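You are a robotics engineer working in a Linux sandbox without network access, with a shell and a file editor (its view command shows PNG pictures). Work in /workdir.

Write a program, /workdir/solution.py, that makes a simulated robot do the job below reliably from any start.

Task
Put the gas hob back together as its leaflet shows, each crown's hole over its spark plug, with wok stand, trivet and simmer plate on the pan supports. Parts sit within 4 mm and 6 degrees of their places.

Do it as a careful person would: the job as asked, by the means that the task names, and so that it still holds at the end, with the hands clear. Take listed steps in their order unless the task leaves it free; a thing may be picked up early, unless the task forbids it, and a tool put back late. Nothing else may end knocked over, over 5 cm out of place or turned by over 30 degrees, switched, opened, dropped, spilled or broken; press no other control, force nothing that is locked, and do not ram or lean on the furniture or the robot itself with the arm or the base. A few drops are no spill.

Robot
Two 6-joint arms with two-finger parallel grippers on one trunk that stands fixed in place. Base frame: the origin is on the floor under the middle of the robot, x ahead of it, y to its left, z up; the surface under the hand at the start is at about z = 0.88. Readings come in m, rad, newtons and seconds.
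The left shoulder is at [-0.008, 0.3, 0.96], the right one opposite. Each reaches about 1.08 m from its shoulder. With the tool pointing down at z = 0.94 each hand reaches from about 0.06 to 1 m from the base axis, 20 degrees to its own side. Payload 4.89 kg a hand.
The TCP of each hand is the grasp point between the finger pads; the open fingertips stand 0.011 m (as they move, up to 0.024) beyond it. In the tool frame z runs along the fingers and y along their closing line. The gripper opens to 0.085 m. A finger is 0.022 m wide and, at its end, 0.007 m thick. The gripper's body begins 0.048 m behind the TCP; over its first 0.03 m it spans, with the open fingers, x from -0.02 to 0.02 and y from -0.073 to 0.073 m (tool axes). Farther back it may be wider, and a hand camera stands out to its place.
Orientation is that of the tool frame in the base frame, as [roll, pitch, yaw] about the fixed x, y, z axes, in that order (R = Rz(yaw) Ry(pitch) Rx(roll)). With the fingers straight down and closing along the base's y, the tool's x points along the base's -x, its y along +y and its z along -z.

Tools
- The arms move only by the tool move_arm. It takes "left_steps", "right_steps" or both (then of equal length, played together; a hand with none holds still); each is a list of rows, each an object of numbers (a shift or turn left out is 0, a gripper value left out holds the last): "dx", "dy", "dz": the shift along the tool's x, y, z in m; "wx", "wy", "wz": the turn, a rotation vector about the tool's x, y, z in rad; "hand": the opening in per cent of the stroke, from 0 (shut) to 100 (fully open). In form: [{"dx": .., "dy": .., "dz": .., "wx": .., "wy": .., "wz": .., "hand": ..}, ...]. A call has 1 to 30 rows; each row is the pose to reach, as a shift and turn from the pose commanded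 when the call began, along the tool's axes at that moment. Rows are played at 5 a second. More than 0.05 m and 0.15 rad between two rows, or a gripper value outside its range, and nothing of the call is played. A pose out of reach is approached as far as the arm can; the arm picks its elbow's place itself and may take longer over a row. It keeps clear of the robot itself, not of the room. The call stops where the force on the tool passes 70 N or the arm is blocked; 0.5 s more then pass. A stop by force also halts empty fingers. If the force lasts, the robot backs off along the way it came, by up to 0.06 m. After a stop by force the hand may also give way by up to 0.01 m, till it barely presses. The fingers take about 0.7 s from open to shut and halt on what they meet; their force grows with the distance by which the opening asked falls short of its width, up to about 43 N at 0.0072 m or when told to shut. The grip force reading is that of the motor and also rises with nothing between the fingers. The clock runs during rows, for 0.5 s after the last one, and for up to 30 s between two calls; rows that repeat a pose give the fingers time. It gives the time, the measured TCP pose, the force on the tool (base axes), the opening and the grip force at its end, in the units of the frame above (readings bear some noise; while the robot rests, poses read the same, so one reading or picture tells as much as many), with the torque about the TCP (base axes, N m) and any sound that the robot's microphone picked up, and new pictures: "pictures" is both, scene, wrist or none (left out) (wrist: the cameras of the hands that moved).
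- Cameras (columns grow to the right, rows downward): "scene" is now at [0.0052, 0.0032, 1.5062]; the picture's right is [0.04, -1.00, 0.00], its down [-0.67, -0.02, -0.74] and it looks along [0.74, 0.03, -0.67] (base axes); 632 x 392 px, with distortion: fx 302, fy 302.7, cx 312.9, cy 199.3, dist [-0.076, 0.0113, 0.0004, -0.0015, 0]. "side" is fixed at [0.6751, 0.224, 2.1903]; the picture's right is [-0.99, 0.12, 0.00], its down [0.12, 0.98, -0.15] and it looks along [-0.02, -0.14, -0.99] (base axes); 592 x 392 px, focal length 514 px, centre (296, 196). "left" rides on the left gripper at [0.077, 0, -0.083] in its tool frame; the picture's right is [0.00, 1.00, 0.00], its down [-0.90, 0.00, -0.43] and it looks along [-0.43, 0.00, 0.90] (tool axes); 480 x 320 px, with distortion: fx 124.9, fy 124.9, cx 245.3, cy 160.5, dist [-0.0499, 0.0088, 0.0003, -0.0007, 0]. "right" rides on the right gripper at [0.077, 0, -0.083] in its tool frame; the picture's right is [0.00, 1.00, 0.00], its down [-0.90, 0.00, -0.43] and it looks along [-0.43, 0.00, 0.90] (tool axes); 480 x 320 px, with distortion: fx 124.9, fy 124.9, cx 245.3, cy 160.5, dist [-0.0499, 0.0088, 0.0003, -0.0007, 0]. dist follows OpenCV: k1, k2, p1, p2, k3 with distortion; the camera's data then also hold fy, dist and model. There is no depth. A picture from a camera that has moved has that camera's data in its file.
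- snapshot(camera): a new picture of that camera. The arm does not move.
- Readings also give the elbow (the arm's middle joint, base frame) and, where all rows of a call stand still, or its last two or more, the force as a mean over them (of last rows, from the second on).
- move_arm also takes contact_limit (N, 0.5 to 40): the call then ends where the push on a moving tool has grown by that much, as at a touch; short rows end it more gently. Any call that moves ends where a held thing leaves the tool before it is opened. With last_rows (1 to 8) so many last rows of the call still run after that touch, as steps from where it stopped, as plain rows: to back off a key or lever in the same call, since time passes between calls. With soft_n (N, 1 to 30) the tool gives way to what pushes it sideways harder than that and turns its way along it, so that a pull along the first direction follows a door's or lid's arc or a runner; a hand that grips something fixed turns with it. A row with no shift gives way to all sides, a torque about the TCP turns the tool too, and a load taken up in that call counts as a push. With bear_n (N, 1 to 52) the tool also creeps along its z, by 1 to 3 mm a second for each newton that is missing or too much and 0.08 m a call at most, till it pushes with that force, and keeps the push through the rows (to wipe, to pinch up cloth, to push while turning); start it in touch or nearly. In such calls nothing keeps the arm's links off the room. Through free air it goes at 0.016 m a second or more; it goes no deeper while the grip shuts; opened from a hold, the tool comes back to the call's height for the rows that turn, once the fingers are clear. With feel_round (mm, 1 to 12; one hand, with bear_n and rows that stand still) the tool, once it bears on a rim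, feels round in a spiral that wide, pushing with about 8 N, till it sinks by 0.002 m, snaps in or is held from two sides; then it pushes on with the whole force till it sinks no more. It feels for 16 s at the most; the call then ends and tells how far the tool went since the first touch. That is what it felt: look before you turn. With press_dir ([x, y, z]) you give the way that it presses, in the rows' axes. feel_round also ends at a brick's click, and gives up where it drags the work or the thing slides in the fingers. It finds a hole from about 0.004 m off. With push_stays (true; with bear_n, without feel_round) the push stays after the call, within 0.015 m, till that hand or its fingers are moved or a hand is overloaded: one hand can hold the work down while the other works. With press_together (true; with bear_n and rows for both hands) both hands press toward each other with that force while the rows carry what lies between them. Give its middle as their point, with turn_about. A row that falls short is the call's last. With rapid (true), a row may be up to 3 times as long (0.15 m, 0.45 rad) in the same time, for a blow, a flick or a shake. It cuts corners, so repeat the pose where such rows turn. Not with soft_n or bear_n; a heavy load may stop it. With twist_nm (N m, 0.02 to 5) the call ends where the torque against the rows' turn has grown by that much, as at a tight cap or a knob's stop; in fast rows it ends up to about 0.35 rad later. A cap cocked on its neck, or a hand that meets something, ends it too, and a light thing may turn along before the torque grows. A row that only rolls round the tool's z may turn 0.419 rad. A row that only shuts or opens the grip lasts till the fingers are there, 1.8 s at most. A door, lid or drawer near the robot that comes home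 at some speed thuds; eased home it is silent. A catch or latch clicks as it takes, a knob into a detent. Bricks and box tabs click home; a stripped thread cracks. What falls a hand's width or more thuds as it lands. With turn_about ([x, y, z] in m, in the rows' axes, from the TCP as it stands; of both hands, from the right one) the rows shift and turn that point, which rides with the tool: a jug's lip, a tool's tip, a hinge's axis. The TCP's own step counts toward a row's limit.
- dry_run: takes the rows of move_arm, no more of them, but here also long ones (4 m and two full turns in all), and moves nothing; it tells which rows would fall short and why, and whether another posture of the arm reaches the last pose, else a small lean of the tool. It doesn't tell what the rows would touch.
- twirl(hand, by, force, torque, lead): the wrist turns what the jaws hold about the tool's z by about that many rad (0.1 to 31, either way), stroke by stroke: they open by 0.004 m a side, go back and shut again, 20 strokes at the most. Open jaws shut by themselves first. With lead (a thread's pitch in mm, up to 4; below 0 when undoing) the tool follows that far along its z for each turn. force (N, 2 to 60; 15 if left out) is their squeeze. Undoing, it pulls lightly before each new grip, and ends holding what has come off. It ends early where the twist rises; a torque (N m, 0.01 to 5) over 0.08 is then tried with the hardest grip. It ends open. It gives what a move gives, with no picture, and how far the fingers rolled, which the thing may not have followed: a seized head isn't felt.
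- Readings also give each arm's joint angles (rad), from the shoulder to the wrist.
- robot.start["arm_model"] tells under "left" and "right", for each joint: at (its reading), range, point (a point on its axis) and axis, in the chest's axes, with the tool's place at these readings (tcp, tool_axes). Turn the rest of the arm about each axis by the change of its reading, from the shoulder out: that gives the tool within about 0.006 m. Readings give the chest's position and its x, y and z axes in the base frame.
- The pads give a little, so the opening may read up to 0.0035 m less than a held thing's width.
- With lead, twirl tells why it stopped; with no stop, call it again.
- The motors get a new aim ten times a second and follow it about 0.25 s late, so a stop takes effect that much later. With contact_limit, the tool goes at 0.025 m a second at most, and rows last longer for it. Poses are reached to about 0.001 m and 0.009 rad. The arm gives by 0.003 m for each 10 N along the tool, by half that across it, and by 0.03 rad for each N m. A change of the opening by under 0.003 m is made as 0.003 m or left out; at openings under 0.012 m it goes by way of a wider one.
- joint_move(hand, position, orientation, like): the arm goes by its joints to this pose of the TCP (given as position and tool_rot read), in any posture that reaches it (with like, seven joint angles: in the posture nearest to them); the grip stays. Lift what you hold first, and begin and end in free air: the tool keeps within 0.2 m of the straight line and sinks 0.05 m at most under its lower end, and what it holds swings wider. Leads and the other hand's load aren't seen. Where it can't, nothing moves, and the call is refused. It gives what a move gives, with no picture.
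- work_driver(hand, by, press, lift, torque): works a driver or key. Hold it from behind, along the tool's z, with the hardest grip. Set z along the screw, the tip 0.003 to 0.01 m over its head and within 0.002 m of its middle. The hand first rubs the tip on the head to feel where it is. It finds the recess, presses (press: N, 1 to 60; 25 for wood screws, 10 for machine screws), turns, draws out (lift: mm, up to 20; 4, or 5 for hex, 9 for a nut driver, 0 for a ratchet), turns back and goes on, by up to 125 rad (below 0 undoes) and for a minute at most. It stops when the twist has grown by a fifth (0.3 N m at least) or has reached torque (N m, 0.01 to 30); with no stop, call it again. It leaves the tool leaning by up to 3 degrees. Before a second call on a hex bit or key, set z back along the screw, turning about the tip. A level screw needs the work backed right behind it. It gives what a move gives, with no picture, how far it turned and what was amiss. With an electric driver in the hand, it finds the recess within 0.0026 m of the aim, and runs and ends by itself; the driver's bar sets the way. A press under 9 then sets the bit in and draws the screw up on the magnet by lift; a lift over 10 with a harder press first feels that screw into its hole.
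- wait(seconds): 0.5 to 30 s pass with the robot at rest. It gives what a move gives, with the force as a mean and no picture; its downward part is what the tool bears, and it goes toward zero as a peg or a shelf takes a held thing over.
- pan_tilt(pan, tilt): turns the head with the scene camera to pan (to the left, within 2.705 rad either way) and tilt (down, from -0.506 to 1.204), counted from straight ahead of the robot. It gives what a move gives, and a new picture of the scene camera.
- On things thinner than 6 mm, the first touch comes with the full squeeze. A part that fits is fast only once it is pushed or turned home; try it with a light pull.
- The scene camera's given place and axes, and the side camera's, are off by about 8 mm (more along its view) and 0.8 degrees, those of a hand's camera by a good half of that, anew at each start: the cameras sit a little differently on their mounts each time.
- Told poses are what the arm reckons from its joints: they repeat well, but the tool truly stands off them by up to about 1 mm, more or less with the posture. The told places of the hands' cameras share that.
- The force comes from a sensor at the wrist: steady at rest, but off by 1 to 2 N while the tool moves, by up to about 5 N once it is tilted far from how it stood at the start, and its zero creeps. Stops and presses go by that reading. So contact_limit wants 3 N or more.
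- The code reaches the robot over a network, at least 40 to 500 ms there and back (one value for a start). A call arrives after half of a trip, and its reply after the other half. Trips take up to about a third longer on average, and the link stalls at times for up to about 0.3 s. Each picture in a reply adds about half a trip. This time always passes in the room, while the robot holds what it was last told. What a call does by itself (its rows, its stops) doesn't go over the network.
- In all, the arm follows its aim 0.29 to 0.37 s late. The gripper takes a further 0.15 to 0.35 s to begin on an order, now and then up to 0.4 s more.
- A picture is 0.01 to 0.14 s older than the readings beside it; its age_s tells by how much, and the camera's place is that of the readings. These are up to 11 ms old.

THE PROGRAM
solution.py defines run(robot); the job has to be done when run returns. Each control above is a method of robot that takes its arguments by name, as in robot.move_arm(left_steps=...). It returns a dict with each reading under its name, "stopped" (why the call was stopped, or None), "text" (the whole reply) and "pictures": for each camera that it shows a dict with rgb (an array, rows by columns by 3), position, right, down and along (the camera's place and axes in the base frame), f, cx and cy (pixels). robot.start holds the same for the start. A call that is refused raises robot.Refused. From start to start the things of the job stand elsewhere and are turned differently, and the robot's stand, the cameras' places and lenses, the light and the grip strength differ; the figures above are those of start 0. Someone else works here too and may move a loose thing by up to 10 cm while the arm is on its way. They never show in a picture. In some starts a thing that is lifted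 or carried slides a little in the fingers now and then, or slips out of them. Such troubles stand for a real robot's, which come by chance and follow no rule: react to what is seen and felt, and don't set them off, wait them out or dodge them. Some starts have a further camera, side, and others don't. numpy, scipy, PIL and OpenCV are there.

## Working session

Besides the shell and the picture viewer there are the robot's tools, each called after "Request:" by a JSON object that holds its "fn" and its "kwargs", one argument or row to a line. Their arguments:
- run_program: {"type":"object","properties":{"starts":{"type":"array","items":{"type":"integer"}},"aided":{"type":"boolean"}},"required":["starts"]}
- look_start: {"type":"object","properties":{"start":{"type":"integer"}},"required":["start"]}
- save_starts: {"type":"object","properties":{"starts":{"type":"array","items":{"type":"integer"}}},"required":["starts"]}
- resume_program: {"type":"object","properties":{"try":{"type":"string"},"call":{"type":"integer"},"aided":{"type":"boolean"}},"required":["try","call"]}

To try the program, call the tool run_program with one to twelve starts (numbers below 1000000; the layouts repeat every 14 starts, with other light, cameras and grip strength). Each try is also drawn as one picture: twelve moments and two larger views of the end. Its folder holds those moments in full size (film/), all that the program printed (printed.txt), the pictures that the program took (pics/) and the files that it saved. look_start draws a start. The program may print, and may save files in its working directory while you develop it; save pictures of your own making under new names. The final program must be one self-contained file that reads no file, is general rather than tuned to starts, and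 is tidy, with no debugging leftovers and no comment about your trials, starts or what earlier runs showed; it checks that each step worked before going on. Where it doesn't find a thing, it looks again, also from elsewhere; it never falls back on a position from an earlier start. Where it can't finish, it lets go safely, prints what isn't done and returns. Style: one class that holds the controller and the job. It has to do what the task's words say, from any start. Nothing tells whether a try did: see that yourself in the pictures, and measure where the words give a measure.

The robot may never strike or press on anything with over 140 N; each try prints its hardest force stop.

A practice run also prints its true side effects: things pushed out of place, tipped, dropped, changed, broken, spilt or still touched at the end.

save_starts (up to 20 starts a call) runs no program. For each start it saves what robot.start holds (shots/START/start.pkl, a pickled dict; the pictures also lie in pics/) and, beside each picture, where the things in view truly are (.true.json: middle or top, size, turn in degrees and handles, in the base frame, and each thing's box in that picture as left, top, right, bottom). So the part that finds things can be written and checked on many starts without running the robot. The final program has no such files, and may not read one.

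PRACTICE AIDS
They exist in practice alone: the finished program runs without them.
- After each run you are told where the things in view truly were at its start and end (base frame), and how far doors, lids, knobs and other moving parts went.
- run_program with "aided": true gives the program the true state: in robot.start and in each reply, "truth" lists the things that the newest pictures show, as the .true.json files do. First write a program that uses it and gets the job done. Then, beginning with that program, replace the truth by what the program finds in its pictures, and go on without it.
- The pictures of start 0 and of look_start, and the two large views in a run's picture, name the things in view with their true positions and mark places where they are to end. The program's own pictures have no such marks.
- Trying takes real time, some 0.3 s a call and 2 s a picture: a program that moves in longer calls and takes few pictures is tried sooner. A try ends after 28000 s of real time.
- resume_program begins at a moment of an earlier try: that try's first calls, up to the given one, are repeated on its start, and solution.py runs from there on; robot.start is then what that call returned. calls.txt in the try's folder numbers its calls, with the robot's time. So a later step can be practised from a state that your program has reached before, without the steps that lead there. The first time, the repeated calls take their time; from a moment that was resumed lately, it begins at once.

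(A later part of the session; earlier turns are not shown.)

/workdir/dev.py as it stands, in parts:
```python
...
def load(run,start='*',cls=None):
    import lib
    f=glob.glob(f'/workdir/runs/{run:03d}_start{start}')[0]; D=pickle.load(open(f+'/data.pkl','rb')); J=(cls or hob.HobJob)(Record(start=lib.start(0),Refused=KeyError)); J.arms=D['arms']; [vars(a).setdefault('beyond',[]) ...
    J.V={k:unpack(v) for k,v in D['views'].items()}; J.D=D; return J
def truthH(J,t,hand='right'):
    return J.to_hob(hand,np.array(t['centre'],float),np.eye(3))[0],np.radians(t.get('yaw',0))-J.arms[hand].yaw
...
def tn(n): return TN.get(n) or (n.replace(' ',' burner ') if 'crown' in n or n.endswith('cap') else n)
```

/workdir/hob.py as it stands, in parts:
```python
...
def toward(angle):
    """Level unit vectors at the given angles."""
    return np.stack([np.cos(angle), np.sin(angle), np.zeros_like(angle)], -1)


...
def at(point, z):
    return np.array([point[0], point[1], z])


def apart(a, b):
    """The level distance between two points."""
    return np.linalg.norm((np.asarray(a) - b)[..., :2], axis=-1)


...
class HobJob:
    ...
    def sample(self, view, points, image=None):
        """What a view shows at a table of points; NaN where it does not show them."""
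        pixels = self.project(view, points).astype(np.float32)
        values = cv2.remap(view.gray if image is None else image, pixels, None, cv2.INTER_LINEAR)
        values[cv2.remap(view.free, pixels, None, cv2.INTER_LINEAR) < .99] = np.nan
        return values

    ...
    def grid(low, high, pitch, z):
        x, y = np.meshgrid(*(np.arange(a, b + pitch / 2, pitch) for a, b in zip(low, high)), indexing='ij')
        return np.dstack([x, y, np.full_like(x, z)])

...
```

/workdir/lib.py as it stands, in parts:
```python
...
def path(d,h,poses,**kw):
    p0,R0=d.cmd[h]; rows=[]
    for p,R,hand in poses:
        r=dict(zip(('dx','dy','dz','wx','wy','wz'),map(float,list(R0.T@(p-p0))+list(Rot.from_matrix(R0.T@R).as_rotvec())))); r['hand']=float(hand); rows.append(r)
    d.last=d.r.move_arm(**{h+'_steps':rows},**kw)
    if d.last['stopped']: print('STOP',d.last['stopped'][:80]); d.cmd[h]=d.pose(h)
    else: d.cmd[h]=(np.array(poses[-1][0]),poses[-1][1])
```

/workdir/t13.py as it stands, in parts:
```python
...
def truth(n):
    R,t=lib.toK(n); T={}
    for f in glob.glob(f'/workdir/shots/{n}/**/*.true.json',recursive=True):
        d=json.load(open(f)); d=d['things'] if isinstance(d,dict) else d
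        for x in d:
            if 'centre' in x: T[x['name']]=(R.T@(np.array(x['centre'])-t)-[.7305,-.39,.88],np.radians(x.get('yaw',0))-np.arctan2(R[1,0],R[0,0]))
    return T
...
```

```bash
cd /workdir && cat devjob.py dropjob.py build.py ed.py rep2.py t13.py t49.py dev.py
```

```text
from dev import *
import inspect, traceback, warnings, time
warnings.simplefilter('ignore')
def f(v,k=1e3,d=1): return '('+' '.join(f'{x*k:.{d}f}' for x in v)+')'
class D(HobJob):
    def __init__(s,robot):
        super().__init__(robot); s.V={}; s.T={}; s.cur=None; s.L=open('log.txt','w',buffering=1); s.t0=time.time()
    def where(s):
        return '/'.join([x.function for x in inspect.stack(0) if x.filename.endswith('hob.py') and x.function not in('play','follow','move','fit_all','carry','run','<listcomp>','look_down','work','attempt','hover','carry_large_cap','fit_support')][::-1][-3:])
    def tr(s,name,hand=None):
        t={t['name']:t for t in s.reply.get('truth',[]) if 'size' in t}.get(tn(name))
        if not t: return '-'
        c=s.K(t['centre']); y=t['yaw']-np.degrees(s.kyaw)
        return f"{f(c)} y{y:.0f} t{t['tilt']}"
    def K(s,c):
        if not hasattr(s,'kyaw'):
            import lib; s.n=int(os.getcwd().split('start')[-1])%14; s.KR,s.Kt=lib.toK(s.n); s.kyaw=np.arctan2(s.KR[1,0],s.KR[0,0])
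        return s.KR.T@(np.array(c)-s.Kt)-[.7305,-.39,.88]
    def note(s,*a):
        txt=' '.join(f(x,1) if isinstance(x,np.ndarray) else f'{x:.2f}' if isinstance(x,(float,np.floating)) else str(x) for x in a)
        s.L.write(f"{s.reply['time']:.0f} ## {txt} | {s.tr(s.cur) if s.cur else ''}\n")
    def play(s,hand,poses,width=None,pressing=False,**o):
        r=super().play(hand,poses,width,pressing,**o); p,R=s.pose(hand)
        s.L.write(f"{s.reply['time']:.0f} {hand[0]} {s.where()} {f(p)} dz{(p[2]-poses[-1][0][2])*1e3:.1f} w{s.width(hand)*1e3:.1f} F{f(s.force(hand),1,0)} {s.tr(s.cur) if s.cur else ''} {'FEEL '+s.reply['text'].split(chr(10))[0][:90] if 'feel_round' in o else ''}{'TOUCH' if r and 'changed by' in r else r or ''}{' SHORT' if not r and np.linalg.norm(p-poses[-1][0])>.006 else ''}\n")
        return r
    def view(s,name):
        v=super().view(name); v.truth={t['name']:t for t in s.reply.get('truth',[]) if 'size' in t}; v.time=s.reply['time']; s.V[f"{len(s.V):03d} {s.cur} {s.where()}"]=pack(v); return v
    def attempt(s,step,part):
        s.cur=part.name; s.note('CARRY',part.name,part.place*1e3 if part.place is not None else ''); r=super().attempt(step,part); s.dump(); return r
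    def take(s,part,w):
        s.note('take',w.hand,'cost',w.cost*1e3,'lean',np.degrees(np.arccos(min(1,-w.axes[2,2]))),'seen',part.place*1e3,part.angle/DEG,'to',w.goal*1e3,w.turn/DEG); return super().take(part,w)
    def search_astray(s,part,views,middle):
        r=super().search_astray(part,views,middle); t=views[0].truth.get(tn(part.name))
        s.H=getattr(s,'H',[]); s.H.append(dict(name=part.name,keys=[k for k in s.V][-len(views):],middle=middle,truth=t,state={k:(p.place,p.done) for k,p in s.parts.items()},sup=[x.done for x in s.supports])); pickle.dump(s.H,open('hunts.pkl','wb'))
        return r
    def fit_glass(s,h,V):
        e=super().fit_glass(h,V); a=s.arms[h]; s.note('cal',h,len(V),e,s.K(a.origin)*1e3,(a.yaw-s.kyaw)/DEG); return e
    def dump(s):
        s.note('real',time.time()-s.t0,time.process_time()); pickle.dump(dict(arms=s.arms,views=s.V,heights=s.heights),open('data.pkl','wb'))
def go(robot,body,cls=D):
    J=cls(robot)
    try: body(J)
    except Exception: print(traceback.format_exc()[-700:])
    finally: J.dump()
def quick(J,hand):
    "skip the survey: places from the saved truth"
    import t13
    J.find_hob(); J.K([0,0,0]); O=t13.setup(J.n); J.heights=O.heights
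    for k,P in J.parts.items(): P.place,P.angle=O.parts[k].place,O.parts[k].angle
    J.use(hand)
"test harness: lets parts go on purpose during the carry, to practise the recovery"
from devjob import *
class Proxy:
    def __init__(s,r): s.r=r; s.cut=None; s.start=r.start; s.Refused=r.Refused
    def __getattr__(s,k): return getattr(s.r,k)
    def move_arm(s,**kw):
        if s.cut:
            k,w=s.cut; s.cut=None; key=[x for x in kw if x.endswith('_steps')][0]; rows=kw[key][:k+3]
            for r in rows[k:]: r['hand']=min(100,100*w/STROKE)
            kw={key:rows+rows[-1:]*2}
        return s.r.move_arm(**kw)
class X(D):
    def __init__(s,robot):
        super().__init__(Proxy(robot)); s.num=int(os.getcwd().split('start')[-1]); s.rng=np.random.default_rng(s.num); s.todrop=[]; s.drop=None; s.cheat=True
    def put(s,part,way,goal,turn):
        if goal is part.goal and part.name in s.todrop:
            s.todrop.remove(part.name); s.drop=s.rng.uniform(.04,.22 if part.name not in ACCESSORIES else .3)
        return super().put(part,way,goal,turn)
    def play(s,hand,poses,width=None,pressing=False,**o):
        if s.drop and s.held:
            P,w=s.held,s.way; d=[apart(p-R@w.axes.T@w.offset,P.goal) for p,R in poses]
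            if min(d)<s.drop:
                k=int(np.argmax(np.array(d)<s.drop)); s.drop=None; s.robot.cut=(k,P.hold.release if P.hold.wedge else P.hold.width+.012)
                o.pop('pictures',0); r=super().play(hand,poses[:k+3],width,pressing,**o); s.fell=True; raise RuntimeError('TEST drop')
        return super().play(hand,poses,width,pressing,**o)
    def holds(s,hand,part):
        if getattr(s,'fell',0): s.fell=False; return False
        return super().holds(hand,part)
    def search_astray(s,part,views,middle):
        r=super().search_astray(part,views,middle); t=views[0].truth.get(tn(part.name))
        if t and s.cheat:
            c=truthH(s,t,views[0].hand)[0]; e=r[1]+r[2]@[0,0,part.height/2]-c
            if np.linalg.norm(e)>(.009 if 'simmer' not in part.name else .02) and 'simmer' not in part.name:
                m=Record(**DIM_SHAPES.get(part.name,SHAPES[part.name])); a=np.radians(t['tilt'])*part.radius
                sc,q=max((s.fit_astray(m,views,np.r_[c-[0,0,part.height/2],a*np.cos(b),a*np.sin(b),0]) for b in np.arange(6)*1.047),key=lambda x:x[0])
                s.note('WRONG',r[0],e*1e3); r=1,q[:3],rot(q[3:]*[1,1,0]/part.radius),q[5]
        return r
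    def until(s,names):
        for step,thing in iter(s.next_step,None):
            if all(x.done for x in (*s.parts.values(),*s.supports) if x.name in names) and not any(p.shaken and step==s.inspect for p in s.parts.values()): break
            s.attempt(step,thing)
def body(J):
    sc=(J.num//14)%3; quick(J,'right' if J.num%14 in (9,12) or sc==2 else 'left')
    if sc==0: J.todrop=list(CROWNS); J.until(CROWNS)
    if sc==1: J.todrop=list(CAPS); J.until({**CAPS,**LARGE_CAP})
    if sc==2:
        for k in {**CROWNS,**CAPS,**LARGE_CAP}: J.parts[k].done=True
        J.todrop=list(ACCESSORIES); J.until(ACCESSORIES)
import glob
s=''.join(open(f).read() for f in sorted(glob.glob('/workdir/src/?_*.py')))
open('/workdir/hob.py','w').write(s)
def sub(f,a,b,n=1):
    f='/workdir/'+f; s=open(f).read(); assert s.count(a)>=1,(f,a); open(f,'w').write(s.replace(a,b) if n==0 else s.replace(a,b,n))
"compact log: rep2.py RUN START [t0 t1] [all]"
import sys,re
L=open(f'/workdir/runs/{int(sys.argv[1]):03d}_start{sys.argv[2]}/log.txt').read().splitlines()
a,b=(int(sys.argv[3]),int(sys.argv[4])) if len(sys.argv)>4 else (0,1e9); last=None
for l in L:
    if not a<=int(l.split()[0])<=b or '## real' in l: continue
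    if 'all' in sys.argv or '##' in l and '## take' not in l and '## cal' not in l:
        l=re.sub(r'(\d)\.\d(?=[ )])',r'\1',l.replace('## ','')) if 'all' not in sys.argv else l.replace('## ','')
        l=re.sub(r'; the commanded pose.*?one| \((right|left) hand\)','',l); print(l[:170])
"plans on all layouts with truth places"
from mock import *
import json,time,sys
def truth(n):
    R,t=lib.toK(n); T={}
    for f in glob.glob(f'/workdir/shots/{n}/**/*.true.json',recursive=True):
        d=json.load(open(f)); d=d['things'] if isinstance(d,dict) else d
        for x in d:
            if 'centre' in x: T[x['name']]=(R.T@(np.array(x['centre'])-t)-[.7305,-.39,.88],np.radians(x.get('yaw',0))-np.arctan2(R[1,0],R[0,0]))
    return T
H0=load(34,14).D['heights']
def setup(n,cls=HobJob):
    J=cls(Bot(n)); frame(J,n); T=truth(n); J.hand='right' if n in(9,12) else 'left'; J.heights=H0.copy()
    for a in J.arms.values(): a.calibrated=True
    for k,P in J.parts.items():
        c,y=T[tn(k)]
        if 'simmer' in k: y=y-134*DEG; c=c-.0125*toward(y)
        P.place,P.angle=at(c,0),y; J.heights[apart(J.table,c)<P.radius+.02]=0
    J.heights[(J.heights<.04)&(J.table[...,0]<-.17)]=0
    return J
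if __name__=='__main__':
  for n in map(int,sys.argv[1:]):
    J=setup(n); t0=time.time(); out=[]
    for names in(CROWNS,CAPS,ACCESSORIES):
        parts=[J.parts[k] for k in names]
        for it in range(8):
            ready=[p for p in parts if not p.done and (not p.after or J.parts[p.after].done)]
            if not ready: break
            P,w=min(((p,J.plan(p)) for p in ready),key=lambda x:x[1].cost)
            if not w.hand: out.append('FAIL '+str([p.name for p in ready])); break
            J.hand=w.hand; P.done=w.goal is P.goal; P.place=w.goal; P.angle+=w.turn; P.stops+=1
            out.append(f"{P.name[0]}{P.name.split()[-1][:2]}:{w.hand[0]}{int(np.degrees(np.arccos(min(1,-w.axes[2,2])))+.5)}/{w.cost*1e3:.1f}"+('' if P.done else f'->{w.goal[0]:.2f},{w.goal[1]:.2f}'))
    print(n,int(time.time()-t0),' '.join(out))
from t13 import *
def real(run,s):
    J=setup(s%14); L=load(run,s); J.heights=L.D['heights']; frame(J.robot.J,s%14); J.note=print; J.reply=J.robot.r; J.view=lambda h:0; J.L=L; return J
def show(J): print([tuple(np.round(x[1]*1e3).astype(int).tolist()) for x in J.robot.log][::2],J.robot.n); J.robot.log=[]; J.robot.n=0
if __name__=='__main__':
    J=real(43,102); h='right'; J.move(h,np.array([-.1,.2,.1]),down(0)); P=J.parts['medium cap']
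    o=J.passable
    def pa(hand,pts,t):
        r=o(hand,pts,t); 
        if not hasattr(J,'x'): J.x=1; print(np.round(pts[::10]*1e3),[J.solve(hand,p,R) for p,R in zip(pts[::10],t[::10].as_matrix())])
        return r
    J.passable=pa
    try: J.look_at(h,P,P.place); show(J)
    except RuntimeError as e: print(e)
    H=J.heights; cv2.imwrite('v/a.png',cv2.resize(cv2.applyColorMap(np.clip(H/.2*255,0,255).astype(np.uint8),cv2.COLORMAP_JET)[::-1,::-1],None,fx=1.5,fy=1.5))
import sys; sys.path.insert(0,'/workdir')
import pickle, numpy as np, copy, hob, glob, cv2
from hob import *
from lib import save
import os
for _f in "abc":
    if os.getcwd()=="/workdir" and os.path.exists(f"v/{_f}.png"): os.remove(f"v/{_f}.png")
np.set_printoptions(precision=4,suppress=True,linewidth=170)
def pack(v):
    d=dict(vars(v)); d['rgb']=v.rgb.astype(np.uint8); d['free']=v.free>0; d.pop('gray'); d.pop('tone',0); d.pop('dim',0); return d
def unpack(d):
    v=Record(**d); v.rgb=v.rgb.astype(np.float32); v.gray=v.rgb.mean(2); v.free=v.free.astype(np.float32); v.dim=np.sqrt(cv2.GaussianBlur(v.gray,(0,0),.6)/255); v.tone=(v.rgb/(.9*np.percentile(v.rgb,90,axis=(0,1)))).min(2).astype(np.float32); return v
def load(run,start='*',cls=None):
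    import lib
    f=glob.glob(f'/workdir/runs/{run:03d}_start{start}')[0]; D=pickle.load(open(f+'/data.pkl','rb')); J=(cls or hob.HobJob)(Record(start=lib.start(0),Refused=KeyError)); J.arms=D['arms']; [vars(a).setdefault('beyond',[]) for a in J.arms.values()]; J.start=int(f.split('start')[-1])
    J.V={k:unpack(v) for k,v in D['views'].items()}; J.D=D; return J
def truthH(J,t,hand='right'):
    return J.to_hob(hand,np.array(t['centre'],float),np.eye(3))[0],np.radians(t.get('yaw',0))-J.arms[hand].yaw
TN={'wok ring':'wok burner ring','wok cap':'wok centre cap','trivet':'brass trivet','left support':'left pan support','right support':'right pan support'}
def tn(n): return TN.get(n) or (n.replace(' ',' burner ') if 'crown' in n or n.endswith('cap') else n)
```

```bash
cd /workdir && cp -r src src_ctx8 && cat t51.py | head -30; cat mock.py; python - <<'E'
from dev import *
for s in (100,101,103):
    J=load(43,s); print(s,[k for k in J.V if 'inspect' in k])
E
```

```text
"all rows that fell short in free air"
import glob,re
for f in sorted(glob.glob('/workdir/runs/04[23]_start*/log.txt')):
    L=[l for l in open(f) if 'SHORT' in l and ' take ' not in l and 'lower_support (' not in l and 'pinch (' not in l and 'FEEL' not in l]
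    if L: print(f[14:26],len(L),[l[:60] for l in L[:3]])
"""kinematic stand-in: checks reach, row limits, link heights"""
from dev import *
import lib
class Bot:
    class Refused(Exception): pass
    def __init__(s,n): s.start=lib.start(n%14); s.r=dict(s.start); s.J=HobJob(s); s.n=0; s.t=0; s.low=9; s.log=[]
    def move_arm(s,**kw):
        h='left' if 'left_steps' in kw else 'right'; J=s.J; J.reply=s.r; p0,R0=J.pose(h); rows=kw[h+'_steps']; assert 1<=len(rows)<=30
        pp,Rp=p0,R0; s.r=r=dict(s.r); q0=J.joints(h)
        for x in rows:
            p=p0+R0@[x.get(k,0) for k in('dx','dy','dz')]; R=R0@rot([x.get(k,0) for k in('wx','wy','wz')])
            assert np.linalg.norm(p-pp)<.0501 and np.linalg.norm(rotvec(Rp.T@R))<.1501,('row',np.linalg.norm(p-pp),np.linalg.norm(rotvec(Rp.T@R)))
            q=J.solve(h,p,R)
            if q is None: print('  UNREACH',h,p,R[:,2]); q=q0
            if abs(q-q0).max()>.6: print('  JUMP',h,p,q-q0)
            q0=q; pp,Rp=p,R; s.log.append((h,p,R,q))
            if 'hand' in x: r[h+'_grip_width']=x['hand']*.00085
        pb,Rb=J.to_base(h,p,R); r[h+'_position']=pb; r[h+'_tool_rot']=Rotation.from_matrix(Rb).as_euler('xyz'); r[h+'_joint angles']=np.insert(q,2,0)
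        r['stopped']=None; s.n+=1; s.t+=len(rows)*.2+.8; r['time']=s.t; return r
def frame(J,n):
    R,t=lib.toK(n)
    for a in J.arms.values(): a.origin=R@[.7305,-.39,.88]+t; a.yaw=np.arctan2(R[1,0],R[0,0])
100 ['019 wok crown inspect/look_at', '030 small crown inspect/look_at', '037 medium crown inspect/look_at', '059 large crown inspect/look_at', '063 wok ring inspect/look_at', '067 wok cap inspect/look_at', '071 medium cap inspect/look_at', '078 small cap inspect/look_at', '082 large cap inspect/look_at', '090 trivet inspect/look_at', '094 simmer plate inspect/look_at', '098 wok stand inspect/look_at', '099 trivet inspect/look_at', '100 simmer plate inspect/look_at', '101 wok stand inspect/look_at']
101 ['018 wok crown inspect/look_at', '030 small crown inspect/look_at', '039 large crown inspect/look_at', '046 medium crown inspect/look_at', '050 wok ring inspect/look_at', '054 wok cap inspect/look_at', '058 medium cap inspect/look_at', '062 small cap inspect/look_at', '066 large cap inspect/look_at', '074 trivet inspect/look_at', '086 wok stand inspect/look_at', '090 simmer plate inspect/look_at', '091 trivet inspect/look_at', '092 simmer plate inspect/look_at', '093 wok stand inspect/look_at']
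103 ['032 small crown inspect/look_at', '039 medium crown inspect/look_at', '043 wok crown inspect/look_at', '052 large crown inspect/look_at', '056 wok ring inspect/look_at', '060 wok cap inspect/look_at', '064 medium cap inspect/look_at', '069 small cap inspect/look_at', '073 large cap inspect/look_at', '090 trivet inspect/look_at', '129 wok stand inspect/look_at', '141 simmer plate inspect/look_at', '153 simmer plate inspect/look_at', '162 simmer plate inspect/look_at', '171 simmer plate inspect/look_at', '187 simmer plate inspect/look_at', '188 trivet inspect/look_at', '194 simmer plate inspect/look_at', '199 wok stand inspect/look_at', '203 trivet inspect/look_at', '212 wok stand inspect/look_at', '216 simmer plate inspect/look_at']
```

```bash
cd /workdir && cat > t52.py <<'E'
from dev import *
import sys
rows=[]
for s in (100,101,103,109):
    J=load(43,s); row=[]
    for name in ('small cap','medium cap','large cap','wok cap'):
        ks=[k for k in J.V if 'inspect' in k and name in k]
        if not ks: row.append(np.zeros((240,240,3),np.uint8)); continue
        v=J.V[ks[-1]]; P=J.parts[name]; T=J.grid(P.goal[:2]-.08,P.goal[:2]+.08,.16/239,P.goal[2]+.004)
        im=np.nan_to_num(J.sample(v,T,v.rgb)); row.append((255*(im/255)**.6).astype(np.uint8)[:240,:240])
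    rows.append(np.hstack(row))
cv2.imwrite('v/a.png',np.vstack(rows)[...,::-1])
E
python t52.py
```

```text
(no output)
```

View /workdir/v/a.png

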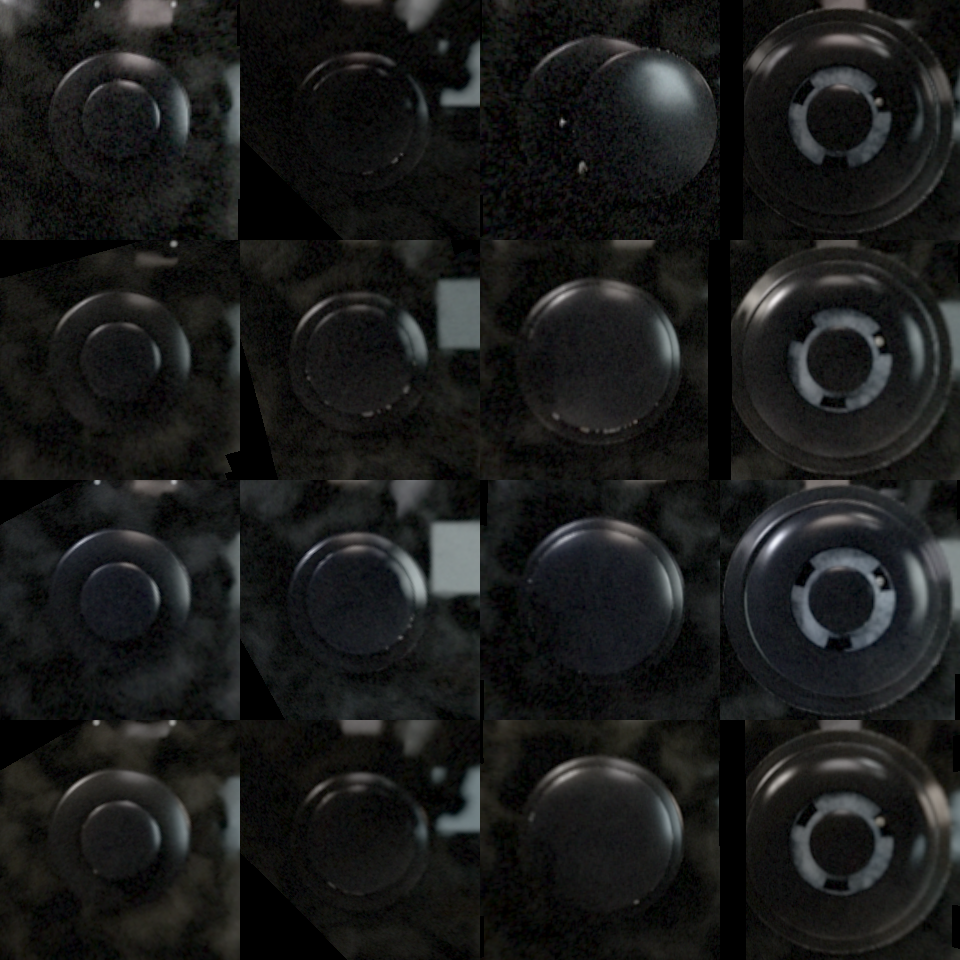

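```bash
cd /workdir && cat > t53.py <<'E'
from dev import *
import os
for d in sorted(glob.glob('runs/04[23]_start*')):
    if not os.path.exists(d+'/data.pkl'): continue
    J=load(int(d[5:8]),d.split('start')[-1]); out=[]
    for k,v in J.V.items():
        for name in ('small cap','medium cap','large cap'):
            if 'inspect' in k and name in k:
                P=J.parts[name]; C=J.parts[P.covers]
                rad=np.arange(.004,C.radius-.002,.001)[::-1]
                rings=at(C.goal,C.goal[2]+C.height)+rad[:,None,None]*toward(np.arange(0,2*np.pi,.0005/C.radius))
                tones=J.sample(v,rings,v.tone)
                hp=abs(tones-gaussian_filter1d(tones,4,mode='wrap'))
                teeth=gaussian_filter1d(hp[0],14,mode='wrap')
                t=v.truth.get(tn(name)); e=apart(truthH(J,t,v.hand)[0],P.goal)*1e3 if t else -1
                out.append(f"{name[0]} e{e:.1f} t{np.percentile(teeth,90)*1e3:.0f} s{np.max(hp[2:])*1e3:.0f}")
    if out: print(d[5:],' | '.join(out))
E
python t53.py
```

```text
042_start57 m e0.2 t6 s22 | s e0.7 t9 s28 | l e19.4 t80 s171 | l e2.0 t8 s32
042_start58 s e0.8 t6 s21 | m e0.6 t11 s26
042_start64 m e0.4 t6 s26 | s e1.1 t8 s37 | l e0.6 t11 s49
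042_start65 m e0.4 t7 s14 | s e1.3 t3 s11 | l e0.9 t4 s15
043_start100 m e0.7 t4 s14 | s e1.0 t9 s30 | l e32.5 t19 s348
043_start101 m e0.2 t4 s16 | s e0.5 t5 s18 | l e1.3 t5 s22
043_start103 m e0.7 t5 s14 | s e1.7 t6 s16 | l e1.0 t6 s26
043_start105 m e0.4 t5 s18 | s e0.5 t4 s26 | l e17.3 t158 s354 | l e1.8 t7 s19
043_start109 m e0.8 t3 s13 | s e0.4 t4 s12 | l e0.7 t3 s14
043_start112 m e0.3 t5 s12
```

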